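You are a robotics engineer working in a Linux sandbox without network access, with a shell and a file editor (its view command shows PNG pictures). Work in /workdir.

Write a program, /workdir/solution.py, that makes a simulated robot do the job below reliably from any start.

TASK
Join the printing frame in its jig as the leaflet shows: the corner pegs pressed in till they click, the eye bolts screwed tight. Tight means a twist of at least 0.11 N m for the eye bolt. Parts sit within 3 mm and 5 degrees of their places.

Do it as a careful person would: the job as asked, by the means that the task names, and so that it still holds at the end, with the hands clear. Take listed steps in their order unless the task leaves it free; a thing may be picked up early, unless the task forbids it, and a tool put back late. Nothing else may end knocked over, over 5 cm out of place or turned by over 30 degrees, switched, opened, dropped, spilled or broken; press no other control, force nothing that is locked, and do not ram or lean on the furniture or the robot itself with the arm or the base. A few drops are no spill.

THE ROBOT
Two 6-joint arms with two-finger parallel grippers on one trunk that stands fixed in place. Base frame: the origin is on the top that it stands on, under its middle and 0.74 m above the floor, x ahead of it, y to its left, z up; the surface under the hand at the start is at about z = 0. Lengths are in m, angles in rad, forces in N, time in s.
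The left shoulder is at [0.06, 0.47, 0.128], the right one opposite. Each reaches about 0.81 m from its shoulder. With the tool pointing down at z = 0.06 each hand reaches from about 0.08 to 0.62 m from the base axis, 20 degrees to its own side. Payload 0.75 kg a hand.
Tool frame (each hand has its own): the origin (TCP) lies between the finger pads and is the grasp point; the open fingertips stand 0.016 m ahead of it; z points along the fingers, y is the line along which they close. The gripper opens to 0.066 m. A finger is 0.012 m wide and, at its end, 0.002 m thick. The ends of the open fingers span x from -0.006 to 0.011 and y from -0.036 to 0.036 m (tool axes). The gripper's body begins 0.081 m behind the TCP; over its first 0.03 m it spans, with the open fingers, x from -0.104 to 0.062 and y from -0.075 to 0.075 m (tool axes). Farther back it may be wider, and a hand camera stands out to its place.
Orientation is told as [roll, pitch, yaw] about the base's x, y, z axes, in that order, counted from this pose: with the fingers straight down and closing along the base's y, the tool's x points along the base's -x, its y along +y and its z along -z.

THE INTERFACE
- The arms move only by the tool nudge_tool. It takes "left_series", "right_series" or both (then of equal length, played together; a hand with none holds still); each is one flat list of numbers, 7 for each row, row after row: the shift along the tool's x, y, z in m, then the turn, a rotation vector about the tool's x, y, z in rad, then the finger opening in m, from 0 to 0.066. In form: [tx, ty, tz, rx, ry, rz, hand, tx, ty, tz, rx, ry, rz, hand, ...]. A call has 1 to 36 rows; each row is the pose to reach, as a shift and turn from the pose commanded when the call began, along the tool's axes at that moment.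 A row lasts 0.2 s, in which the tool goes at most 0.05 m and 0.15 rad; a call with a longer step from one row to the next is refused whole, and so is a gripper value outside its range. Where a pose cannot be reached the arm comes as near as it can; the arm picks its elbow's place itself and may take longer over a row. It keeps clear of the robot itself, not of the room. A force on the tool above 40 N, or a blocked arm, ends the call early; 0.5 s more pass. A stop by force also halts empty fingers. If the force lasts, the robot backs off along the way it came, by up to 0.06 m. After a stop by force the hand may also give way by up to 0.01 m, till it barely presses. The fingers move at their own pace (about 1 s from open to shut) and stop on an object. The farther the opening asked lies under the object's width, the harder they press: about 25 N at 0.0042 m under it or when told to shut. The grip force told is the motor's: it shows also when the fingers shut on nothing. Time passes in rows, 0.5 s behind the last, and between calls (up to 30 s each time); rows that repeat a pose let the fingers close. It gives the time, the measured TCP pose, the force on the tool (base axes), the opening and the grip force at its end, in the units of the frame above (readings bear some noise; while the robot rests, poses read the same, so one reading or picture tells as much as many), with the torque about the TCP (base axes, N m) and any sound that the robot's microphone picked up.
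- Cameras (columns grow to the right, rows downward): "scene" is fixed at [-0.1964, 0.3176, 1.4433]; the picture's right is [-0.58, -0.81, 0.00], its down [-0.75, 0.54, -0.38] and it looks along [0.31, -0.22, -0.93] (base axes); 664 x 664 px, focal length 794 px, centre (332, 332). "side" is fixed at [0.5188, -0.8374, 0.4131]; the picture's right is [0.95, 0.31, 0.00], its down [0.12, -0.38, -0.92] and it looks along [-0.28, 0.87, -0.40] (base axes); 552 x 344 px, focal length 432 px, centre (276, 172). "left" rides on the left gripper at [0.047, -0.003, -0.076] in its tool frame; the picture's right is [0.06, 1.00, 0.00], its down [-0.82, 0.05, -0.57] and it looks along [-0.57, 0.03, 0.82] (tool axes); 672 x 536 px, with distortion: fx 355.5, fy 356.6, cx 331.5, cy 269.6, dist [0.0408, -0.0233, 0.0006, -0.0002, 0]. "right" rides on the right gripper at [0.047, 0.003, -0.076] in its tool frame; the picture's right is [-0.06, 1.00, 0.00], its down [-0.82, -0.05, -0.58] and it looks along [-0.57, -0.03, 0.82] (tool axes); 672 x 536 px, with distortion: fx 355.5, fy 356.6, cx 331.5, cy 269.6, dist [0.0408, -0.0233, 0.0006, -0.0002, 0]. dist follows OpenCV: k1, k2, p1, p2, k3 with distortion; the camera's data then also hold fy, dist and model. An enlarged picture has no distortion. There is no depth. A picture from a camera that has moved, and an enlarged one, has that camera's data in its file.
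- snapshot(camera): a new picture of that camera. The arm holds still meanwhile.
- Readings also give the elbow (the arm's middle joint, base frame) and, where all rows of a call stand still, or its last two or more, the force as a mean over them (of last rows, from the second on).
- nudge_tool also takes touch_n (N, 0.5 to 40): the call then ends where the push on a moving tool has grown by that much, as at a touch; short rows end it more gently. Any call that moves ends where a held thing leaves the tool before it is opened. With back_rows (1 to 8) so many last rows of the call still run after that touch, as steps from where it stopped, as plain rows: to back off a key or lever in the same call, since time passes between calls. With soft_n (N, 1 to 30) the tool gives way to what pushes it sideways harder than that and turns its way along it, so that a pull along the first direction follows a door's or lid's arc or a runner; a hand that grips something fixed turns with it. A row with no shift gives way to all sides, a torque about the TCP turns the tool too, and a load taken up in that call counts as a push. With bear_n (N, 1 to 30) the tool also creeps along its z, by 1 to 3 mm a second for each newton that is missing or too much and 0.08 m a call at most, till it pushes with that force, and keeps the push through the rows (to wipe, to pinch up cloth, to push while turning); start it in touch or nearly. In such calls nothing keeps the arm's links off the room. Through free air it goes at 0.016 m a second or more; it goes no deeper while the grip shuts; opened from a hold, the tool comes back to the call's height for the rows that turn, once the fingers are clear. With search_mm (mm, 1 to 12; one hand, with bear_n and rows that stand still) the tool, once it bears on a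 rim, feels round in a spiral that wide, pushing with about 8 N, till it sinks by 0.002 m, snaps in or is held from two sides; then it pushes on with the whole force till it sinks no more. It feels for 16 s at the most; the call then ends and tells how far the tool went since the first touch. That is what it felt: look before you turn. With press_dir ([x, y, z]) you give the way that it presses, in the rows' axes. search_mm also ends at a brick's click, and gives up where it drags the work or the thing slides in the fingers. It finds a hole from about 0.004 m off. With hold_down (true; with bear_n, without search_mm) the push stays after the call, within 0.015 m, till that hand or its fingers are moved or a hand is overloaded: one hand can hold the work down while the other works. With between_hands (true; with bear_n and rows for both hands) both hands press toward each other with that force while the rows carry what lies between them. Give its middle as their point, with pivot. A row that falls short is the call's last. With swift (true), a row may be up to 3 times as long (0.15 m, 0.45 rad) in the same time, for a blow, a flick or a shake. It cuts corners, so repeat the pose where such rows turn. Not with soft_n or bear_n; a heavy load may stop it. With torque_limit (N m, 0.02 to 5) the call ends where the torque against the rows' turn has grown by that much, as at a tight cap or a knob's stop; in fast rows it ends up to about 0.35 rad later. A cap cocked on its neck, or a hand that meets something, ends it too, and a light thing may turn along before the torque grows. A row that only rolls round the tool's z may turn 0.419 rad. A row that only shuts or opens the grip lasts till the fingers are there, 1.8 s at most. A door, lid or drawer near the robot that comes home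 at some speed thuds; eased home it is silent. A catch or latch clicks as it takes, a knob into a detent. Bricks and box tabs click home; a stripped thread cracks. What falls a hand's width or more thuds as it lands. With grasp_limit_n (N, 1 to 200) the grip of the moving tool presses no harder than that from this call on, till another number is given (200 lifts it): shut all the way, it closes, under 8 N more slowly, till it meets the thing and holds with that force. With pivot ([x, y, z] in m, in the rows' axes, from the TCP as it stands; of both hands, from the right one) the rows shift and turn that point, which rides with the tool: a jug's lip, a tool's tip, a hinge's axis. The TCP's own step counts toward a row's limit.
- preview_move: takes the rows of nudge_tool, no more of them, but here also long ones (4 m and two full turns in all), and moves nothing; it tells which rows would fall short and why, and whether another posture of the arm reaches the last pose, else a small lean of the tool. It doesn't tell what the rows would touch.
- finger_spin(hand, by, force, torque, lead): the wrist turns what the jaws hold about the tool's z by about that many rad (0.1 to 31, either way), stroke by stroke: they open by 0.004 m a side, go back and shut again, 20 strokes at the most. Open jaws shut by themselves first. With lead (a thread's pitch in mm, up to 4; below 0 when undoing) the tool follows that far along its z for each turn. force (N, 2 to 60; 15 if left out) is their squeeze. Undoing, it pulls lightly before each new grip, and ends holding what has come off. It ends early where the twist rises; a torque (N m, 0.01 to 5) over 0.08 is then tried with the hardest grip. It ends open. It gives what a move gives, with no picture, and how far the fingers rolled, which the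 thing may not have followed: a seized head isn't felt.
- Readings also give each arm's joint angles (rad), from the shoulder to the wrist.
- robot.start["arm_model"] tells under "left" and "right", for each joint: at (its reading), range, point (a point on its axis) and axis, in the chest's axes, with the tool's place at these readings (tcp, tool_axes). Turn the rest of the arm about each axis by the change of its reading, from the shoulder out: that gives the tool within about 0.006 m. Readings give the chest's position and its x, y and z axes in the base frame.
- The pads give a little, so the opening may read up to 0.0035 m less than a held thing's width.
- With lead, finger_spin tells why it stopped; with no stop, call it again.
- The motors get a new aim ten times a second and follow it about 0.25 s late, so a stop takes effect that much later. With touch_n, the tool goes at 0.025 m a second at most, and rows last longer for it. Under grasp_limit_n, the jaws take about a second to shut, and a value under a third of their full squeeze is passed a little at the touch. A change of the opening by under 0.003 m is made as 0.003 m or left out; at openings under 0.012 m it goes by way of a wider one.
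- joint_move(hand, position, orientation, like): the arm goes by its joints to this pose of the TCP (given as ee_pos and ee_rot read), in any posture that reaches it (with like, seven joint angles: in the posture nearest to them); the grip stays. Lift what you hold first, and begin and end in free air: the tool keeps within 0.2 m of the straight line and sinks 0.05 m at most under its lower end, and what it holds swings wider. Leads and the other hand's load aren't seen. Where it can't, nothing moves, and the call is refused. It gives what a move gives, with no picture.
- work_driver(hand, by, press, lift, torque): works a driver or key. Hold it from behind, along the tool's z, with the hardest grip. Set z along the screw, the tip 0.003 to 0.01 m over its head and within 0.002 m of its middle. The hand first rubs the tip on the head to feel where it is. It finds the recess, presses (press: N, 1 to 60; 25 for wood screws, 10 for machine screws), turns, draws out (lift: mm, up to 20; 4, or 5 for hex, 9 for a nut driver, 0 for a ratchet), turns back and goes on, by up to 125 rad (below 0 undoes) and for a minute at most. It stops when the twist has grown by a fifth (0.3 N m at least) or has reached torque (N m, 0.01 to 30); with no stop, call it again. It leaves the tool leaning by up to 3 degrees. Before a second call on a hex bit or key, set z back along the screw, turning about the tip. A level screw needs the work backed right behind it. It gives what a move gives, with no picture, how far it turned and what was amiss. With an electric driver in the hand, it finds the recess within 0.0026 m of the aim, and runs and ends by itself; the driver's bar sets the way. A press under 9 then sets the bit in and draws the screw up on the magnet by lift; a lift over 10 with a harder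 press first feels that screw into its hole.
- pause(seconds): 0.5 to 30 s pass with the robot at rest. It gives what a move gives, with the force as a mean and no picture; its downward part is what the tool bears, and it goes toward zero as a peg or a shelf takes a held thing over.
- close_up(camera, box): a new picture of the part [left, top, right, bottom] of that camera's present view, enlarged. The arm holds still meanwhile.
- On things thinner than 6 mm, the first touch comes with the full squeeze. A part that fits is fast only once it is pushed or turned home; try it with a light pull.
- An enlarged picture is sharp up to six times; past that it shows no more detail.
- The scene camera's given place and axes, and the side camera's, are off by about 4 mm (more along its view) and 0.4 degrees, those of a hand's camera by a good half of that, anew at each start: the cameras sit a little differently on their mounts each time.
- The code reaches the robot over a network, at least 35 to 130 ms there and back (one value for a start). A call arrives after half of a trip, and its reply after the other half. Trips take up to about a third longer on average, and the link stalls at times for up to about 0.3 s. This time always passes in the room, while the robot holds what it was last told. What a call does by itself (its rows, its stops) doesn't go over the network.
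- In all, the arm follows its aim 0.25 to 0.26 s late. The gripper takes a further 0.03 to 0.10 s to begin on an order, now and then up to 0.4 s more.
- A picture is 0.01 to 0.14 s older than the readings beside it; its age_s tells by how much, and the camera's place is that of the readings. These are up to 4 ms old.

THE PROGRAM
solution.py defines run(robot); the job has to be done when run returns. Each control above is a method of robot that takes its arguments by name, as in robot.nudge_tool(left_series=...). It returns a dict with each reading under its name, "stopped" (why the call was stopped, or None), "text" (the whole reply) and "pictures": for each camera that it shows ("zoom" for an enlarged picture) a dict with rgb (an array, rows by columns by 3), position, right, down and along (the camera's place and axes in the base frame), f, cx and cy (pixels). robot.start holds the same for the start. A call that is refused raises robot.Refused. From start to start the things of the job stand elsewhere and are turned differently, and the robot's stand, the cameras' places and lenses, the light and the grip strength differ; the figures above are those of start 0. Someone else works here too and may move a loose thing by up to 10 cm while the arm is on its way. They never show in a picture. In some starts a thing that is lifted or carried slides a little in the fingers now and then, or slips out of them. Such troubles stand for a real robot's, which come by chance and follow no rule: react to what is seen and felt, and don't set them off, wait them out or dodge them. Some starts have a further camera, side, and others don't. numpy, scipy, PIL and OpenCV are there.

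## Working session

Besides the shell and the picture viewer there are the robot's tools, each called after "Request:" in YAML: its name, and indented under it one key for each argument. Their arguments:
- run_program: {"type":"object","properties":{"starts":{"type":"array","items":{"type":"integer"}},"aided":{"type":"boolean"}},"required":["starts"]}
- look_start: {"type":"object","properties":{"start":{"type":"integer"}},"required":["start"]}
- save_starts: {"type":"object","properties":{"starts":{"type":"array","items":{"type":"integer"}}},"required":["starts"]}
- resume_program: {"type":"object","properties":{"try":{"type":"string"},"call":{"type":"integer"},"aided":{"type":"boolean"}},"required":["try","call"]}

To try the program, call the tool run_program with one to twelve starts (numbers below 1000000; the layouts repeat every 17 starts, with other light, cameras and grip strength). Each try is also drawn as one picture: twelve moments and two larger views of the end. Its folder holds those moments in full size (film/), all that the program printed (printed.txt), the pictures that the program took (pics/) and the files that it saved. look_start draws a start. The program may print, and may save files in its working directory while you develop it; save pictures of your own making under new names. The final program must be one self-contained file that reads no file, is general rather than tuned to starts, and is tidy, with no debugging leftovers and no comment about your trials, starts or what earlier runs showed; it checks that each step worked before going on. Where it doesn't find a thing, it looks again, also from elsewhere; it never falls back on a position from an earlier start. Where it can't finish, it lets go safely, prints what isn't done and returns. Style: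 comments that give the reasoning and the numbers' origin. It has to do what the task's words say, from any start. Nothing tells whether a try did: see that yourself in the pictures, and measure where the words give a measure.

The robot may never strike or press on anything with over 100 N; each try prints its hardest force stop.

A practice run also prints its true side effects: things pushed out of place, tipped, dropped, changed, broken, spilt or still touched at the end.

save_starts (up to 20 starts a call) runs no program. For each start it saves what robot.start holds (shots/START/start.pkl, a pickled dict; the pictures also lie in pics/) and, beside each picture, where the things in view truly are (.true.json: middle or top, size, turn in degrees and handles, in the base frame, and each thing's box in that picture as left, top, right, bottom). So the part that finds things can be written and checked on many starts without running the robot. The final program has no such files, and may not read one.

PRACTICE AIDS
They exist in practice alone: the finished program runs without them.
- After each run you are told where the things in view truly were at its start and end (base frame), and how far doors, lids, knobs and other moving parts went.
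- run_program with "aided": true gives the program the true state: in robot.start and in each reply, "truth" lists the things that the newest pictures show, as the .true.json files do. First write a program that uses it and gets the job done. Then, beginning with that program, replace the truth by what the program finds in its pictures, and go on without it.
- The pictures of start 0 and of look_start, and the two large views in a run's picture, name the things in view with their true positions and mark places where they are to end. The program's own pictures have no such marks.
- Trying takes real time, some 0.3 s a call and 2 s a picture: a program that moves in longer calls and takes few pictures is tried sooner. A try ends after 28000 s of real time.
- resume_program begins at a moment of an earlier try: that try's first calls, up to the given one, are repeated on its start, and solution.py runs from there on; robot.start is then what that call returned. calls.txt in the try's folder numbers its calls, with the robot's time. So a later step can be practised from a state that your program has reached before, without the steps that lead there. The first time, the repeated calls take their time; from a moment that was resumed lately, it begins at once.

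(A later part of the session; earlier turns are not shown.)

```bash
cd /workdir/dev; cat parts/h_arm.py parts/i_look.py
```

```text
# ---------------------------------------------------------------- moving an arm

OPEN = 0.066
HOVER = 0.045  # the hand stops this far above a thing or a place, to look
STIFFNESS = np.array([300, 260, 200, 150, 130, 40])  # N m/rad, from the joints' give under a push
FOLDED = np.array([0, -0.25, 1.85, 0, 1.55, 0])  # the hand 0.28 m out and 0.2 m up, pointing down


def above(T, height=HOVER):
    return shift(Z * height) @ T


def way_out(H):
    """The steepest direction in which the fingers slide along what lies between them."""
    return unit(Z - H[:3, 1] * H[2, 1])


class TrueChain:
    """The arm as it really stands in the room: the nominal chain with 18 small errors.

    These are six joint offsets, the stretch of two links, the shift and tilt of its base and of
    its fingertips. SPREAD is how large each may be; together they leave some 0.2 mm unexplained.
    """
    SPREAD = np.array([15, 7, 5, 45, 35, 45, 4, 4, 10, 10, 1.5, 5, 7, 1.2, 0.3, 1.2, 3, 3]) / 1000

    def __init__(self, chain, errors):
        self.errors, self.chain = errors, copy.copy(chain)
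        self.chain.upper, self.chain.fore = chain.upper * (1 + errors[6]), chain.fore * (1 + errors[7])
        self.base = nudged(shift(chain.shoulder), np.r_[errors[8:13], 0]) @ shift(-chain.shoulder)
        self.tip = nudged(TIP, np.r_[errors[13:], 0])

    def hand(self, q):
        return self.base @ self.chain.tool(q + self.errors[:6]) @ self.tip

    def solve(self, T):
        q = self.chain.solve(inv(self.base) @ T @ inv(self.tip))
        return None if q is None else wrap(q - self.errors[:6])


@functools.lru_cache
def hand_balls(opening):
    """Points on the fingers and balls round the gripper, its two cameras and the wrist."""
    fingers = [(x * (0.005 + 0.36 * d), way * (opening / 2 + y), -d, 0)
               for d in (0, 0.006, 0.012, 0.019, 0.027, 0.04, 0.06) for y in (0.1 * d, 0.002 + 0.45 * d)
               for x in (-1, 0, 1) for way in (1, -1)]
    body = [(0, y, -0.112, 0.03) for y in (-0.055, 0, 0.055)]
    body += [(0.045, 0, -0.108, 0.022), (-0.05, 0, -0.13, 0.03), (-0.09, 0, -0.132, 0.031),
             (0, 0, -0.16, 0.045), (0, 0, -0.215, 0.045)]
    return np.array(fingers + body)


def moved_balls(T, balls):
    return np.c_[carry(T, balls[:, :3]), balls[:, 3]]


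class Arm:
    """Joint angles q are as read; poses are the fingertips' true ones in the room."""

    def __init__(self, robot, side):
        start = robot.start
        self.robot, self.side, self.room = robot, side, None
        self.chain = Chain(start["arm_model"][side], np.array(start["chest position"]))
        self.true = TrueChain(self.chain, 0 * TrueChain.SPREAD)
        self.doubt = np.diag(TrueChain.SPREAD ** 2)
        self.inward = -np.sign(self.chain.shoulder[1])
        self.held, self.in_hand, self.held_width = None, np.eye(4), 0.0
        self.note(start)
        self.aim, self.trim, self.opening = self.q, np.zeros((2, 6)), OPEN
        self.width_bias = self.read("width") - OPEN
        view = View.of(start["pictures"][side])
        view.T = self.told_mount = inv(self.chain.tool(self.q)) @ view.T
        # The camera sits some millimetres off its told place; the fingers in its picture show where.
        fingers = fit_edges(Fingers(OPEN), TIP, [view], [0.003] * 3 + [0.004] * 3,
                            (0.01, 0.006, 0.003, 0.0015, 0.001, 0.0006))[0]
        self.mount = inv(fingers) @ view.T

    # ---- readings

    def note(self, reply):
        self.reply = reply
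        T = pose(Rotation.from_euler("xyz", self.read("ee_rot")).as_matrix() @ DOWN, self.read("ee_pos"))
        coarse = self.chain.joints(self.read("joint angles"))
        fine = self.chain.solve(T, coarse)  # the pose is read more finely than the angles
        self.q = coarse if fine is None or np.abs(fine - coarse).max() > 0.2 else fine
        return reply

    def read(self, name):
        return np.array(self.reply[f"{self.side}_{name}"])

    @property
    def hand(self):
        return self.true.hand(self.q)

    @property
    def width(self):
        return max(0.0, float(self.read("width") - self.width_bias))

    @property
    def borne(self):
        """Whether something bears the hand; in free air the force reads up to 4 N."""
        return self.read("force")[2] > 7

    def balls(self, q, opening=None):
        """Balls that cover the hand and the arm."""
        _, joints, _ = self.chain.frames(q)
        links = np.vstack([np.linspace(joints[1], joints[2], 5)[3:], np.linspace(joints[2], joints[3], 6)])
        return np.vstack([moved_balls(self.true.hand(q), hand_balls(round(max(self.opening, self.width) if opening is None else opening, 3))),
                          np.c_[carry(self.true.base, links), np.full(len(links), 0.045)]])

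    # ---- looking

    def look(self):
        """A picture from this hand. The ground in it shows where the hand truly is."""
        view = View.of(self.robot.snapshot(camera=self.side)["pictures"][self.side])
        q = self.chain.solve(view.T @ inv(self.told_mount), self.q)
        self.q = self.q if q is None else q
        view.T = self.hand @ self.mount
        view.hide([carry(self.hand, b) for b in Fingers(self.width).bodies()], 2)
        held = [carry(self.hand @ self.in_hand, self.held.shape.corners)] if self.held else []
        # The errors drift a little with posture and load.
        self.doubt += np.diag(np.minimum(TrueChain.SPREAD / 50, 0.0004) ** 2)
        J = self.sensitivity()
        slack = 3 * np.sqrt(np.diag(J @ self.doubt @ J.T) @ (1, 1, 1, 0.02, 0.02, 0.02))
        for reach in (np.clip(slack, 0.005, 0.04), 0.02):
            bare = view.without(self.room.bodies() + held, 5)
            information = self.room.ground.locate(bare, reach)
            if information is not None:
                self.learn(bare.T, inv(information) + np.diag(np.repeat([0.0001, 0.0007], 3) ** 2))
                break
        view.T = self.hand @ self.mount
        return view

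    def sensitivity(self):
        """How the camera's pose changes with each of the arm's errors."""
        chains = [TrueChain(self.chain, self.true.errors + step) for step in np.eye(len(self.doubt)) * 1e-5]
        return np.array([gap(self.hand @ self.mount, c.hand(self.q) @ self.mount) for c in chains]).T / 1e-5

    def learn(self, camera, noise):
        """Correct the arm's errors by one sighting of its camera (an iterated Kalman step)."""
        before = self.true.errors
        for _ in range(3):
            J = self.sensitivity()
            gain = self.doubt @ J.T @ inv(J @ self.doubt @ J.T + noise)
            miss = gap(self.hand @ self.mount, camera) + J @ (self.true.errors - before)
            self.true = TrueChain(self.chain, before + gain @ miss)
        self.doubt -= gain @ J @ self.doubt

    # ---- moving

    def lead(self, q, way):
        """How far the aims must lie beyond q: by the sag under gravity and, for a joint that is to
        move (way 1 or -1), by its friction's dead band. Both were read off slow moves to and fro;
        the trim learns what differs on the day."""
        _, joints, _ = self.chain.frames(q)
        out, fore = norm((joints[3] - joints[1])[:2]), norm((joints[3] - joints[2])[:2])
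        sag = np.array([0, -0.037 * out, -0.035 * fore, 0, 0, 0])
        band = np.array([0.0022, 0.005 + 0.017 * out, 0.0065, 0.0025, 0.0025, 0.002])
        return sag + self.trim[0] + way * (band + self.trim[1])

    def call(self, control, aim, options):
        try:
            self.note(control(**options))
        except self.robot.Refused as refusal:
            raise Setback(f"the {self.side} arm refuses a move: {refusal}") from None
        self.aim = aim
        if self.reply["stopped"] or "bear_n" in options:  # then the robot has moved its own aim
            self.aim = self.q + self.lead(self.q, 0)
        if self.held and self.width < max(0.0012, self.held_width - 0.005):
            raise Setback(f"a {self.held.kind} has slipped from the fingers")
        return self.reply

    def send(self, aims, **options):
        """Send rows; they count from the pose last commanded, which is self.aim's."""
        origin, series = inv(self.chain.tool(self.aim)), []
        for aim in aims:
            step = origin @ self.chain.tool(aim)
            series += [*step[:3, 3], *rotvec(step), self.opening]
        options[f"{self.side}_series"] = [float(x) for x in series]
        return self.call(self.robot.nudge_tool, aims[-1], options)

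    def reach(self, T):
        q = self.true.solve(T)
        if q is None or self.chain.margin(q) < 0.02 or np.abs(q - self.q).max() > 4:
            raise Setback(f"the {self.side} arm can't reach there")
        return q

    def follow(self, path):
        """Go through joint angles in free air. Rows end a millimetre or two off their aim."""
        if np.abs(self.aim - self.q - self.lead(self.q, 0)).max() > 0.04:
            self.rise(0)  # something has held the arm back from its last aim
        aims = [q + self.lead(q, 0) for q in path]
        for k in range(0, len(aims), 36):
            self.send(aims[k:k + 36])
            self.unhindered()

    def unhindered(self):
        if self.reply["stopped"]:
            raise Setback(f"the {self.side} arm was stopped: {self.reply['stopped']}")

    def step(self, T, free=True, push=0.0):
        """A short move by the joints, which repeats to 0.5 mm. A joint that is nearly right is
        aimed at the middle of its dead band, where it rests. Misses in free air teach the trim.

        To push down at T (N), each joint is aimed on by as much as it will give under that load.
        """
        goal = self.reach(T)
        tool, joints, axes = self.chain.frames(goal)
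        goal -= push * np.cross(axes, tool[:3, 3] - joints)[:, 2] / STIFFNESS
        way = np.sign(goal - self.q) * (np.abs(goal - self.q) > (0.0008, 0.0012, 0.0015, 0.002, 0.002, 0.002))
        aim = goal + self.lead(goal, way)
        tool = self.chain.tool(aim)
        self.call(self.robot.joint_move, aim, dict(
            hand=self.side, position=tool[:3, 3].tolist(), like=np.insert(aim * self.chain.sign, 2, 0).tolist(),
            orientation=Rotation.from_matrix(tool[:3, :3] @ DOWN).as_euler("xyz").tolist()))
        if free:
            self.unhindered()
            way *= not self.borne
            self.trim += np.clip(goal - self.q, -0.008, 0.008) * np.array([0.3 * way ** 2, 0.07 * way])

    def settle(self, T, within=0.0004):
        """Step to T until the readings agree. Sideways errors count most."""
        for _ in range(7):
            self.step(T)
            if self.borne or norm(gap(self.hand, T) * (1, 1, 0.4, 0.02, 0.02, 0.08)) < within:
                break

    def grip(self, opening, **options):
        self.opening = float(np.clip(opening, 0, OPEN))
        self.send([self.aim] * 2, **options)
        return self.width

    def hold(self, thing, in_hand):
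        self.held, self.in_hand, self.held_width = thing, in_hand, self.width

    def sweep(self, goal, lift=0.0, pull=0.0):
        """Joint angles on the way to goal, eased, and raised and drawn in along the middle."""
        t = np.linspace(0, 1, 41)[:, None]
        bulge = lift * np.array([0, -1, 0, 0, 1, 0]) + pull * np.array([0, -1, 1.1, 0, -0.1, 0])
        path = self.q + (goal - self.q) * t * t * (3 - 2 * t) + bulge * (1 - (2 * t - 1) ** 4)
        tools = [self.chain.tool(q) for q in path]
        steps = np.array([gap(a, b) for a, b in zip(tools, tools[1:])])
        # At the fastest, a row goes 0.036 m or 0.11 rad, well within the limits.
        rows = np.r_[0, np.cumsum(np.max([norm(steps[:, :3], axis=1) / 0.036, norm(steps[:, 3:], axis=1) / 0.11,
                                          np.abs(np.diff(path, axis=0)).max(1) / 0.15], 0))]
        pace = np.convolve(np.ones(int(rows[-1]) + 1), np.ones(4))
        at = np.cumsum(pace) / pace.sum() * rows[-1]
        return np.array([np.interp(at, rows, column) for column in path.T]).T

    def sweep_balls(self, path):
        """For each point of the path, the balls of the arm and of what it holds."""
        load = self.held.shape.balls if self.held else np.zeros((0, 4))
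        return np.array([np.vstack([self.balls(q), moved_balls(self.true.hand(q) @ self.in_hand, load)])
                         for q in path])

    def route(self, goal):
        """The lowest path to those joint angles that keeps 15 mm from everything, less near its
        ends; failing that, one that keeps 5 mm."""
        ways = sorted(itertools.product((0.02, 0.06, 0.12, 0.2, 0.35), (0, 0.15, -0.15, 0.35, -0.35, 0.6)),
                      key=lambda way: 4 * way[0] + abs(way[1]))
        tight = min(0, self.room.clearance(self.sweep_balls([self.q])[0]) - 0.001)
        for margin, (lift, pull) in itertools.product((0.015, 0.005), ways):
            path = np.vstack([self.q, self.sweep(goal, lift, pull)])
            balls = self.sweep_balls([path[-1], *path, *(path[1:] + path[:-1]) / 2])
            ahead, behind = (norm(balls[..., :3] - end[:, :3], axis=-1) for end in balls[:2])
            balls[..., 3] += np.minimum(margin, np.minimum(ahead / 8, tight + behind / 8))
            if self.chain.margin(path) > 0.02 and self.room.clearance(balls.reshape(-1, 4)) > 0:
                return path[1:]
        raise Setback(f"the {self.side} arm finds no clear way")

    def travel(self, T):
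        goal = self.true.solve(T)
        if goal is None:
            raise Setback(f"the {self.side} arm can't reach there")
        self.follow(self.route(goal))
        self.step(T)

    def ease(self, T):
        """How much leeway the joints have at the pose T; below 0 it can't be used.

        A straight elbow (0.2 rad) and a straight wrist can't be steered finely.
        """
        q = self.true.solve(T)
        return -1.0 if q is None else min(self.chain.margin(q) - 0.08, q[2] - 0.45, q[4] - 0.3)

    def fold(self, waist=0.0):
        """Draw the hand up and in, then swing it; at 0 it is out of the other arm's reach."""
        for angle in (self.q[0], waist):
            if np.abs(self.q - np.r_[angle, FOLDED[1:]]).max() > 0.1:
                self.follow(self.sweep(np.r_[angle, FOLDED[1:]], 0.05 * (angle != waist)))

    def lower(self, T, pace=0.003, firm=12, way=Z):
        """Go straight down to T in steps, or until something holds the hand up: the more it lags,
        the less than firm (N) it takes to tell that. Gives how far short it has stayed."""
        short = way @ (self.hand - T)[:3, 3]
        for aimed in np.linspace(short, 0, 2 + int(max(short, 0) / pace))[1:]:
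            self.step(shift(way * aimed) @ T, free=False)
            short = way @ (self.hand - T)[:3, 3]
            if self.read("force")[2] > max(2.5, firm - 3000 * (short - aimed)):
                break
        return short

    def push(self, T, force):
        """Push down from where the hand has got to; gives how far above T it is then."""
        self.step(above(T, self.hand[2, 3] - T[2, 3]), False, force)
        return self.hand[2, 3] - T[2, 3]

    def bear(self, force, **options):
        down = -Z @ self.chain.tool(self.aim)[:3, :3]
        return self.send([self.aim] * 3, bear_n=force, press_dir=down.tolist(), **options)

    def rise(self, by):
        self.step(shift(Z * by) @ self.hand, free=False)


# ---------------------------------------------------------------- looking about

def upright(spot, yaw, tilt=0.0, lean=0.0):
    """A hand's pose. At yaw 0 its camera is toward the robot; tilt lowers the camera's side."""
    return pose(turn(Z * yaw) @ DOWN @ turn(-Y * tilt) @ turn(X * lean), spot)


class Lookout:
    """Keeps track of the things, with the scene camera and both hands."""

    def __init__(self, robot):
        self.robot, self.whole = robot, View.of(robot.start["pictures"]["scene"])
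        self.arms = [Arm(robot, side) for side in ("left", "right")]
        self.room = Room([arm.chain.shoulder for arm in self.arms])
        for arm in self.arms:
            arm.room = self.room
            arm.rise(0)  # from here on its aim is known

    def use(self, arm):
        """Only one arm is over the work at a time."""
        for other in self.arms:
            if other is not arm:
                other.fold()

    def scene(self, box, margin):
        """A part of the scene camera's view, enlarged, with the arms and that margin blanked out."""
        view = View.of(self.robot.close_up(camera="scene", box=box.tolist())["pictures"]["zoom"])
        view.T[:3, 3] = self.whole.eye
        for arm in self.arms:
            balls = arm.balls(arm.q)
            view.hide([ball[:3] + circle(10) * (1.1 * ball[3] + margin) for ball in balls if ball[3]])
            view.hide([carry(arm.hand, body) for body in Fingers(arm.width).bodies()],
                      int(margin * view.scale(arm.hand[:3, 3])))
        return view

    def views(self, arm, thing):
        """The thing as the hand's camera and the scene camera see it; each mends the other's
        poor sense of depth. A box of 112 pixels is enlarged six times."""
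        size = self.whole.hidden.shape[::-1]
        half = max(56, (thing.shape.radius + 0.02) * self.whole.scale(thing.middle))
        centre = np.clip(self.whole.project(thing.middle), half, np.subtract(size, half))
        return [self.room.sight(view, thing)
                for view in (arm.look(), self.scene(np.r_[centre - half, centre + half], 0.0015))]

    def survey(self):
        """A plan of the whole bench at 0.6 mm a pixel, from nine enlarged pictures.

        Meanwhile the arms swing back behind the bench's edge, inward since a wall may be near.
        """
        for arm in self.arms:
            arm.fold(2.7 * arm.inward)
            arm.follow(arm.sweep(np.array([2.7 * arm.inward, 0.2, 1.3, 0, 1.6, 0])))
        plan = plan_view(self.whole.eye, (-0.06, -0.8), (0.8, 0.86), 0.0006)
        size = np.tile(self.whole.hidden.shape[::-1], 2)
        for corner in itertools.product((0, 0.328, 0.655), repeat=2):
            paste(plan, self.scene(np.r_[corner, np.add(corner, 0.345)] * size, 0.022))
        for arm in self.arms:
            arm.fold()
        return plan

    def hover(self, spot, distance):
        """Point a hand at a spot from that distance, each time from another side; gives its arm."""
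        choices = []
        for arm, yaw, tilt in itertools.product(self.arms, rad(range(0, 360, 60)), (0, -0.35, -0.7)):
            H = upright(spot, yaw, tilt) @ shift(-Z * distance)
            if arm.ease(H) > 0 and self.room.clearance(arm.balls(arm.true.solve(H), OPEN)) > 0.012:
                choices.append((self.room.tries(H) - tilt - min(arm.ease(H), 0.3), arm, H))
        if not choices:
            raise Setback("no hand can get near enough to look")
        _, arm, H = min(choices, key=lambda choice: choice[0])
        self.room.tried.append(H)
        self.use(arm)
        arm.opening = OPEN
        arm.travel(H)
        return arm

    def recount(self, lost):
        """Find all loose things anew, since one has moved; lost has spots where one was last."""
        plan, room = self.survey(), self.room
        for thing in [thing for thing in room.things if not thing.mounted]:
            view = room.sight(plan, thing)
            T, merit, sighted = thing.shape.fit(thing.T, [view], thing.shape.slack(False))
            if sighted > 0.5 and (merit < 0.75 * min(1, thing.merit)
                                  or norm(carry(T, thing.shape.middle) - thing.middle) > 0.003):
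                room.things.remove(thing)
                lost = lost + [thing.middle]
        room.spot(plan)
        self.search(lost)

    def search(self, lost):
        """Look with the hands for what the scene camera doesn't show: twice where a thing was
        last, then round the jig's corners and the other things that may hide it."""
        room = self.room
        corners = carry(room.jig.T, box_corners((-0.1, -0.07, 0), (0.1, 0.07, 0))[::2])
        for spot in [*lost, *lost, *corners, *(t.middle for t in room.things if t.kind not in SMALL and not t.mounted)]:
            if room.lacking():
                with contextlib.suppress(Setback):
                    view = self.hover(spot * (1, 1, 0), 0.14).look()
                    plan = plan_view(view.eye, spot[:2] - 0.2, spot[:2] + 0.2, 0.0006)
                    paste(plan, view)
                    room.spot(plan)

    def calibrate(self, arm):
        """A few looks at the ground with the wrist set differently tell an arm's errors apart."""
        self.use(arm)
        waist = heading(self.room.jig.middle - arm.chain.shoulder)
        for out, swing_by, yaw, tilt in ((0.36, 0, 0, 0), (0.3, 0.3, 1.4, -0.5), (0.45, 0.2, -0.6, 0.3)):
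            angle = waist + swing_by * arm.inward
            spot = arm.chain.shoulder * (1, 1, 0) + turn(Z * angle) @ (out, 0, 0.1)
            arm.travel(upright(spot, angle + yaw * arm.inward, tilt))
            arm.look()
```

```bash
cd /workdir/dev; cat parts/j_plan.py parts/k_handle.py
```

```text
# ---------------------------------------------------------------- planning a move

SWUNG = 0.45  # at this angle to the fingers a held bolt's tip shows past its collar
Hold = collections.namedtuple("Hold", "cost arm grasp width opening goal release")


def tilt_of(T):
    return between(T[:3, 2], -Z)


def swing_angle(in_hand):
    """How far a held bolt points away from the fingers' line, about their closing line."""
    return np.arctan2(-in_hand[0, 2], -in_hand[2, 2])


def swung(in_hand, angle=SWUNG):
    """The held bolt turned to that angle about the two spots that the fingers pinch."""
    in_hand = in_hand @ flat(0, 0, EyeBolt.HEAD, np.pi * (in_hand[1, 0] < 0))
    return in_hand @ pose(turn(X * (angle - swing_angle(in_hand)))) @ shift(-Z * EyeBolt.HEAD)


class Planner:
    """Chooses the arm, the grasp and, where no one grasp serves at both ends, a stopover.

    A grasp is the hand's pose in the thing's axes. The wrist can't lie flat on the bench, so a
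    peg or bolt is stood up by taking it with the hand tilted one way and tilting it the other.
    """

    def __init__(self, room, arms, thing):
        self.room, self.arms, self.thing, self.shape = room, arms, thing, thing.shape

    def grasps(self, T):
        """(cost, grasp, width) for the thing resting at T."""
        if self.thing.kind not in SMALL:
            axes, face = self.shape.faces[self.shape.quarter(T)]
            _, half, top = face.corners.max(0)
            for along, depth, yaw, tilt in itertools.product((0, 0.02, -0.02, 0.04, -0.04), (0.015, 0.009),
                                                             (0, np.pi), (0, 0.25, -0.25, 0.5, -0.5)):
                yield (12 * abs(along) + 60 * (0.015 - depth),
                       axes @ upright((along, 0, top - depth), yaw, tilt), 2 * half)
            return
        floor = max(carry(T, self.shape.corners)[:, 2].min(), self.room.ground.height(carry(T, self.shape.corners)).min())
        turns = rad(range(0, 360, 30 if abs(T[2, 2]) > 0.9 else 180))
        for (along, askew, width, cost), yaw, tilt in itertools.product(self.shape.SITES, turns, self.shape.TILTS):
            H = upright(carry(T, Z * along), heading(T[:3, 2]) + askew + yaw, tilt)
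            if width == EyeBolt.EYE and abs(H[:3, 1] @ T[:3, 1]) > 0.25:
                continue  # the fingers would tip the eye over
            # The fingertips pass its axis as far as their lower corner allows, or just barely.
            depth = (H[2, 3] - floor - 0.0018 - 0.005 * abs(np.sin(tilt))) / np.cos(tilt)
            yield cost, inv(T) @ H @ shift(Z * min(depth, 0.002 if askew > 1 else 0.005)), width
            if depth > 0.003 and abs(tilt) < 0.4:
                yield cost + 1, inv(T) @ H @ shift(Z * 0.001), width

    def final_grasp(self, hold, goal):
        """A bolt that is to stand will be swung in line with the fingers. For that they must hold
        the rim of its eye squarely, 3 mm from their ends or more; else None."""
        if self.thing.kind != "bolt" or goal[2, 2] < 0.9 or hold.arm.held:
            return hold.grasp
        eye = carry(inv(hold.grasp), Z * self.shape.HEAD)
        if abs(hold.grasp[2, 1]) < 0.05 and norm(eye + 0.005 * Z) < 0.002:
            return inv(swung(inv(hold.grasp)))

    def strain(self, arm, H):
        """How awkward a pose of the hand is; infinite where it can't be had."""
        ease = min(arm.ease(H), arm.ease(above(H))) if tilt_of(H) < 1.08 else -1
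        return np.inf if ease < 0 else tilt_of(H) ** 2 + 1.5 * max(0, 0.3 - ease)

    def opening(self, hold, T, gaps):
        """The widest opening that has room at T, of those that leave these gaps a side; or None.
        The room is shared out between the fingers' inner and outer sides."""
        low, high = (hold.arm.true.solve(at @ hold.grasp) for at in (T, above(T)))
        for spare in gaps:
            opening = hold.width + 2 * spare
            balls = np.vstack([hold.arm.balls(low, opening), hold.arm.balls(low, opening + spare - 0.002),
                               hold.arm.balls(high, opening) + (0, 0, 0, 0.004)])
            if self.room.clearance(balls, [self.thing]) > 0.001:
                return opening

    def takes(self, T, choices):
        """Those of the holds in choices that can take the thing at T, with their openings."""
        for hold in choices:
            cost = hold.cost + self.strain(hold.arm, T @ hold.grasp)
            opening = cost < np.inf and self.opening(hold, T, (0.007, 0.004, 0.002))
            if opening:
                cost += 0.004 / (opening - hold.width) + 0.7 * self.room.tries(T @ hold.grasp)
                yield hold._replace(cost=cost, opening=opening)

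    def leaves(self, goals, choices):
        """Those that can leave it at one of the goals, each with the goal that suits it best."""
        for hold in choices:
            grasp = self.final_grasp(hold, goals[0])
            costs = [] if grasp is None else [self.strain(hold.arm, goal @ grasp) for goal in goals]
            for k in np.argsort(costs)[:np.isfinite(costs).sum()]:
                release = self.opening(hold._replace(grasp=grasp), goals[k], (0.005, 0.003))
                if release:
                    yield hold._replace(cost=hold.cost + costs[k] + 0.5 * norm(gap(hold.grasp, grasp)[3:]),
                                        goal=goals[k], release=release)
                    break

    def holds(self, T):
        return [Hold(cost, arm, grasp, width, 0, None, 0)
                for cost, grasp, width in self.grasps(T) for arm in self.arms]

    def direct(self, goals):
        """The best hold that takes the thing to one of the goals, or None."""
        if self.thing.kind == "bolt" and self.thing.askew:
            return None  # its eye can't be gripped truly enough
        holds = self.takes(self.thing.T, self.holds(self.thing.T))
        return min(self.leaves(goals, holds), key=lambda hold: hold.cost, default=None)

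    def vacant(self, T):
        """Whether the thing would lie flat at T, and apart from the others."""
        balls = moved_balls(T, self.shape.balls)
        outside = self.room.ground.board_distance(balls[:, :3])
        # Only a bar may stop over on the jig, in the lane between the long bars' places.
        lane = np.abs(carry(inv(self.room.jig.T), balls[:, :3])[:, 1]).max() < 0.04
        if outside.min() < 0.015 and not (lane and outside.max() < 0.01 and self.thing.kind not in SMALL):
            return False
        return self.room.clearance(balls, [self.thing, self.room.jig], floor=-1) > 0.015

    def stopover(self, firsts, resting, goals=None):
        """The best of the holds in firsts that lays the thing down, turned like resting, on a
        spot from which it could be taken on to one of the goals; or None."""
        level = self.shape.at_rest()
        legs = [(list(firsts), resting)]
        if goals is not None:
            legs.append((list(self.leaves(goals, self.holds(level))), level))
        grid = ground_grid((0.07, self.room.low[1] + 0.1), (0.5, self.room.high[1] - 0.1), 0.02)
        spots = np.array([flat(x, y, self.room.ground.height((x, y, 0)), 0) for x, y, _ in grid.reshape(-1, 3)])
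        spots = np.concatenate([spots @ flat(0, 0, 0, yaw) for yaw in rad(range(0, 360, 15))])
        # A quick first ranking: the wrist is at ease 0.25 to 0.53 m from the shoulder.
        rank = 0.3 * norm(spots[:, :3, 3] - self.thing.middle, axis=1)
        for holds, T in legs:
            costs = [np.full(len(spots), np.inf)]
            for hold in holds:
                wrist = (spots @ (T @ hold.grasp @ (0, 0, -0.22, 1)))[:, :3] - hold.arm.chain.shoulder
                excess = np.maximum(np.abs(norm(wrist, axis=1) - 0.39) - 0.14, 0)
                costs.append(np.where(excess < 0.06, hold.cost + tilt_of(T @ hold.grasp) ** 2 + 8 * excess, np.inf))
            rank += np.min(costs, 0)
        found = []
        ranked = spots[np.argsort(rank)[:np.isfinite(rank).sum()]]
        for spot in itertools.islice((spot for spot in ranked if self.vacant(spot @ level)), 400):
            onward = [min((h.cost for h in self.takes(spot @ T, holds)), default=np.inf) for holds, T in legs[1:]]
            if sum(onward) < np.inf:
                best = sorted(self.leaves([spot @ resting], legs[0][0]), key=lambda hold: hold.cost)[:1]
                found += [hold._replace(cost=hold.cost + sum(onward)) for hold in best]
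            if len(found) == 4:
                break
        return min(found, key=lambda hold: hold.cost, default=None)

    def resting(self, T):
        """How a thing taken at T is laid down at the origin, heading along x. A bar on its side
        tips back at 41 degrees, so it is leant over by 52."""
        if self.thing.kind not in SMALL:
            quarter = self.shape.quarter(T)
            return self.shape.grounded(turn(X * (quarter * np.pi / 2 - np.sign(quarter) * 0.9)))
        if self.thing.kind == "peg":
            return self.shape.at_rest() @ flat(0, 0, 0, np.arctan2(T[2, 0], T[2, 1]))
        return self.shape.grounded(turn(-Z * heading(T[:3, 2])) @ T[:3, :3])

    def drag(self):
        """For a thing that no grasp has room for: an arm, the pose of its shut fingers on the thing
        (in a bolt's eye), and the shift that draws it into the open; or None."""
        thing, room, points = self.thing, self.room, self.thing.points
        spot = carry(thing.T, Z * self.shape.HEAD) if thing.kind in SMALL else thing.middle
        spot[2] += {"bolt": 0, "peg": 0.008}.get(thing.kind, 0.012)

        def blocked(steps):
            return (room.relief(points + steps[:, None], room.fixed) > points[:, 2] + 0.003).mean()

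        choices = []
        for way in circle(12) * 0.035:
            cost = (100 * blocked(np.outer((0.2, 0.5, 1), way)) + 20 * blocked(way + circle(8) * 0.02)
                    + 3 * norm(spot + way - room.jig.middle))
            for arm, yaw, tilt in itertools.product(self.arms, rad(range(0, 360, 30)), (0, 0.35, -0.35)):
                path = [upright(spot + way * share, yaw, tilt) for share in (0, 0.5, 1)]
                strain = max(self.strain(arm, H) for H in path)
                if strain < np.inf and room.clearance(np.vstack([arm.balls(arm.true.solve(H), 0) for H in path]),
                                                      [thing]) > 0.001:
                    choices.append((cost + strain + room.tries(path[-1]), arm, path[0], way))
        return min(choices, key=lambda choice: choice[0])[1:] if choices else None

    def by_stopover(self, goals):
        T = self.thing.T
        return self.stopover(self.takes(T, self.holds(T)), self.resting(T), goals)


# ---------------------------------------------------------------- handling a thing

class Handler(Lookout):
    def examine(self, arm, thing):
        """Look at a thing that rests, and correct its pose. Earlier pictures of it count as well
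        if they agree, on a pose in which it touches something."""
        shape, room = thing.shape, self.room
        views = [view for view in self.views(arm, thing) if shape.in_sight(thing.T, view) > 0.2]
        T, merit, _ = shape.refit(thing.T, views) if views else (None, 0, 0)
        if merit < (0.62 if thing.kind == "bolt" else 0.8):
            room.things.remove(thing)
            room.refuted += [thing] * (thing.merit < 1)
            raise Setback(f"a {thing.kind} isn't where it was")
        if thing.views and norm(carry(T, shape.middle) - thing.middle) < 0.02:
            joint, worth, _ = shape.refit(T, views + thing.views)
            if worth > 0.8 * min(merit, thing.merit) and abs(room.clearance(moved_balls(joint, shape.balls), [thing])) < 0.0035:
                T, merit, views = joint, worth, views + thing.views
        if thing.kind == "bolt":
            slack = shape.slack(False)
            T = max((shape.fit(start, views, slack) for start in shape.likenesses(T)),
                    key=lambda fit: fit[1] + shape.fit_held(fit[0], views, slack / 3)[1])[0]
        thing.T, thing.merit, thing.views = T, merit, views[:2] + views[2:][-1:]

    def drag(self, thing):
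        """Draw a thing into the open under the shut fingers, pressing with a few newtons."""
        choice = Planner(self.room, self.arms, thing).drag()
        if choice is None:
            raise Setback(f"there is no way to move a {thing.kind}")
        arm, H, way = choice
        self.room.tried.append(shift(way) @ H)
        self.use(arm)
        arm.opening = 0.0
        arm.travel(above(H))
        arm.look()
        arm.settle(above(H, 0.015), 0.001)
        H = above(H, -0.003)
        short = arm.lower(H, firm=7)
        self.room.things.remove(thing)
        for share in np.linspace(0.15, 1, 7):
            arm.step(shift(way * share) @ above(H, short), False, 4 * (short > 0.001))
            if norm(arm.read("force")) > 15:
                break
        raise Setback(f"a {thing.kind} had to be drawn into the open")

    def take(self, thing, plan):
        """Pick the thing up by the hold that plan() chooses, and lift it."""
        if thing.askew or thing.merit < 0.85:
            self.examine(self.hover(thing.middle, 0.07), thing)
        for _ in range(4):
            hold, before = plan(), thing.T
            if hold is None:
                self.examine(self.hover(thing.middle, 0.06), thing)
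                hold, before = plan() or self.drag(thing), thing.T
            arm = hold.arm
            self.use(arm)
            arm.opening = hold.opening
            arm.travel(above(thing.T @ hold.grasp))
            self.examine(arm, thing)
            if thing.kind == "peg":  # its roll means nothing, so the grasp keeps the old one
                thing.T = pose(swing(before[:3, 2], thing.T[:3, 2]) @ before[:3, :3], thing.T[:3, 3])
            if np.abs(gap(before @ hold.grasp, thing.T @ hold.grasp) / np.repeat([0.003, 0.15], 3)).max() < 1:
                break
        else:
            raise Setback(f"a {thing.kind} won't lie still")
        H = thing.T @ hold.grasp
        if thing.kind in SMALL:  # keep the planned tilt, which has room
            H[:3, :3] = turn(Z * gap(before, thing.T)[5]) @ (before @ hold.grasp)[:3, :3]
        self.room.tried.append(H)
        thing.views, way = [], way_out(H)
        arm.step(shift(way * 0.025) @ H)
        arm.settle(shift(way * 0.019) @ H, 0.001)
        if arm.lower(shift(way * 0.003) @ H, 0.006, way=way) > 0.004:
            raise Setback(f"something is in the way beside a {thing.kind}")
        arm.settle(H)
        if arm.borne:  # the fingertips stand on the ground: ease off, so that they can slide
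            arm.rise(0.0003)
        width = arm.grip(0)
        if abs(width - hold.width) > 0.0035:
            arm.grip(hold.opening)
            raise Setback(f"the fingers missed a {thing.kind}")
        arm.hold(thing, inv(arm.hand) @ thing.T)
        arm.in_hand[1, 3] -= (arm.in_hand @ hold.grasp)[1, 3]  # the fingers centre it
        self.room.things.remove(thing)
        arm.rise(0.012)
        arm.step(above(H))
        return hold

    def check_hold(self, arm, *guesses):
        """See how the held thing sits now: it may have slid down or tipped between the fingers,
        or be at one of the guessed poses. Gives the views."""
        thing, shape = arm.held, arm.held.shape
        thing.T = arm.hand @ arm.in_hand
        views = self.views(arm, thing)
        H, fits = arm.hand, []
        axes, lever = H[:3, :3].T, thing.middle - H[:3, 3]
        basis = np.block([[axes, 0 * axes], [np.cross(axes, lever), axes]]).T * shape.GRIPPED
        for tip, drop in itertools.product((0, 0.07, -0.07, 0.15, -0.15, 0.25, -0.25), (0, 0.004, 0.008)):
            start = above(H, -drop) @ pose(turn(Y * tip * (1 + (thing.kind in SMALL)))) @ arm.in_hand
            fits.append(shape.fit_held(start, views, basis))
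            if fits[0][1] > (0.95 if thing.kind == "peg" else 1.4):
                break
        fits += [shape.fit_held(T, views, basis) for T in guesses]
        for _ in range(2):
            fits = [shape.fit_held(T, views, basis) for T in shape.likenesses(best_of(fits)[0])]
        thing.T, thing.merit, _ = best_of(fits)
        arm.in_hand = inv(H) @ thing.T
        return views

    def bring(self, hold, goals):
        """Carry the held thing over its goal, the right way up even if it has tipped in the hand;
        another of the goals may then suit better. Gives the hold as it is in the end, and the views."""
        arm, planner = hold.arm, Planner(self.room, self.arms, hold.arm.held)
        for _ in range(3):
            arm.travel(above(hold.goal @ inv(arm.in_hand)))
            views = self.check_hold(arm)
            hold = hold._replace(grasp=inv(arm.in_hand))
            if between(arm.held.T[:3, 2], hold.goal[:3, 2]) < 0.08 and arm.ease(hold.goal @ hold.grasp) > -0.05:
                return hold, views
            hold = next(planner.leaves(goals, [hold]), None)
            if hold is None:
                break
        raise Setback(f"a {arm.held.kind} has tipped in the fingers")

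    def insert(self, arm, goal):
        """Lower a held peg or bolt into its hole; gives whether it went in far enough to stand.

        A peg that is caught on the rim feels round for the hole, and again for the lower bar's,
        which draws the two into line. A bolt would only tip in the fingers, so it is set lightly.
        """
        H, depth, peg = goal @ inv(arm.in_hand), arm.held.shape.ENTRY, arm.held.kind == "peg"
        arm.step(above(H, depth + 0.007))
        arm.settle(above(H, depth + 0.003), 0.0006)
        arm.lower(H, firm=12 if peg else 8)
        for _ in range(4 * peg):
            if arm.hand[2, 3] - H[2, 3] > 0.0015:
                arm.bear(6, search_mm=4)
        if arm.hand[2, 3] - H[2, 3] < depth - 0.004:
            return True
        arm.step(above(H, depth + 0.008), free=False)
        return False

    def seat_bar(self, arm, goal):
        """Lower a bar between the jig's stops, which leave it a millimetre all round.

        Where one end catches, the bar tips in the fingers; it is then eased toward its low end,
        and the caught end is tried to either side. Pressed down, it comes level by itself.
        """
        R, place = (goal @ inv(arm.in_hand))[:3, :3], goal

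        def hand_at(T):
            return pose(T[:3, :3] @ goal[:3, :3].T @ R, (T @ inv(arm.in_hand))[:3, 3])

        arm.step(above(hand_at(goal), STOP - BOARD + 0.008))
        arm.settle(above(hand_at(goal), STOP - BOARD + 0.003), 0.0006)
        for aside in np.array([0, 1, -1, 2, -2, 0, 1, -1, 3, -3, 0]) * 0.0008:
            left = arm.lower(above(hand_at(place), -0.001))
            self.check_hold(arm, goal)
            slope = arm.held.T[2, 0]
            if arm.held.T[2, 3] - goal[2, 3] < 0.003 and abs(slope) < 0.025:
                return
            high = np.sign(slope) * (abs(slope) > 0.025)  # which end is up
            place = goal @ flat(-0.0012 * high, aside / (1 + abs(high)), 0, high * aside / 0.18)
            arm.step(above(hand_at(place), left + 0.003), free=False)
        raise Setback(f"a {arm.held.kind} won't go into the jig")

    def let_go(self, arm, opening):
        thing, arm.held = arm.held, None
        thing.T = arm.hand @ arm.in_hand
        self.room.things.append(thing)
        arm.grip(opening)
        H = arm.hand
        for height in (0.008, 0.02, HOVER):
            arm.step(shift(way_out(H) * height) @ H, free=False)

    def lay_down(self, hold, check=True):
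        arm, thing = hold.arm, hold.arm.held
        H = hold.goal @ hold.grasp
        arm.travel(above(H))
        arm.step(above(H, 0.02))
        arm.lower(H, 0.004, 10)
        self.let_go(arm, hold.release)
        thing.T = hold.goal
        if check:
            self.examine(arm, thing)

    def fetch(self, thing, goals):
        """Take the thing by a hold that serves at one of the goals, after stopovers if need be."""
        planner = Planner(self.room, self.arms, thing)
        for _ in range(4):
            hold = self.take(thing, lambda: planner.direct(goals) or planner.by_stopover(goals))
            if any(hold.goal is goal for goal in goals):
                return hold
            self.lay_down(hold)
        raise Setback(f"a {thing.kind} can't be brought to its place")

    def put_aside(self, arm):
        """Get the hand up and clear; what it still holds is laid down, as level as can be."""
        thing, arm.held = arm.held, None
        arm.rise(0)
        if thing and arm.grip(0) < 0.0015:
            thing = None
        if not thing and arm.width > arm.opening + 0.002:  # it has shut on something else
            arm.grip(arm.width + 0.008)
        for _ in range(6):
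            if (arm.hand[2, 3] < 0.08 or arm.borne) and arm.ease(above(arm.hand, 0.015)) > -0.07:
                arm.rise(0.015)
        if thing:
            arm.hold(thing, arm.in_hand)
            self.check_hold(arm)
            along = 2 if thing.kind in SMALL else 0
            T = min((upright((0, 0, 0), 0, tilt) @ arm.in_hand for tilt in np.linspace(-0.6, 0.5, 23)),
                    key=lambda T: abs(T[2, along]))
            T = thing.shape.grounded(turn(-Z * heading(T[:3, along])) @ T[:3, :3])
            lowest = min(0, (T @ inv(arm.in_hand))[2, 3] - 0.005)
            hold = Hold(0, arm, inv(arm.in_hand), arm.width + 0.002, 0, None, 0)
            hold = Planner(self.room, self.arms, thing).stopover([hold], above(T, -lowest))
            if hold is None:
                raise Setback(f"there is no room to lay a {thing.kind} down")
            self.lay_down(hold, check=False)

    def recover(self):
        lost = [arm.hand[:3, 3] for arm in self.arms if arm.held]
        for arm in sorted(self.arms, key=lambda arm: arm.hand[2, 3]):
            self.put_aside(arm)
        self.recount(lost)

    def retire(self):
        """End with the hands empty, open and clear of everything."""
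        for arm in sorted(self.arms, key=lambda arm: arm.hand[2, 3]):
            try:
                self.put_aside(arm)
                arm.fold()
            except Setback as setback:
                print(f"Setback: {setback}.")
```

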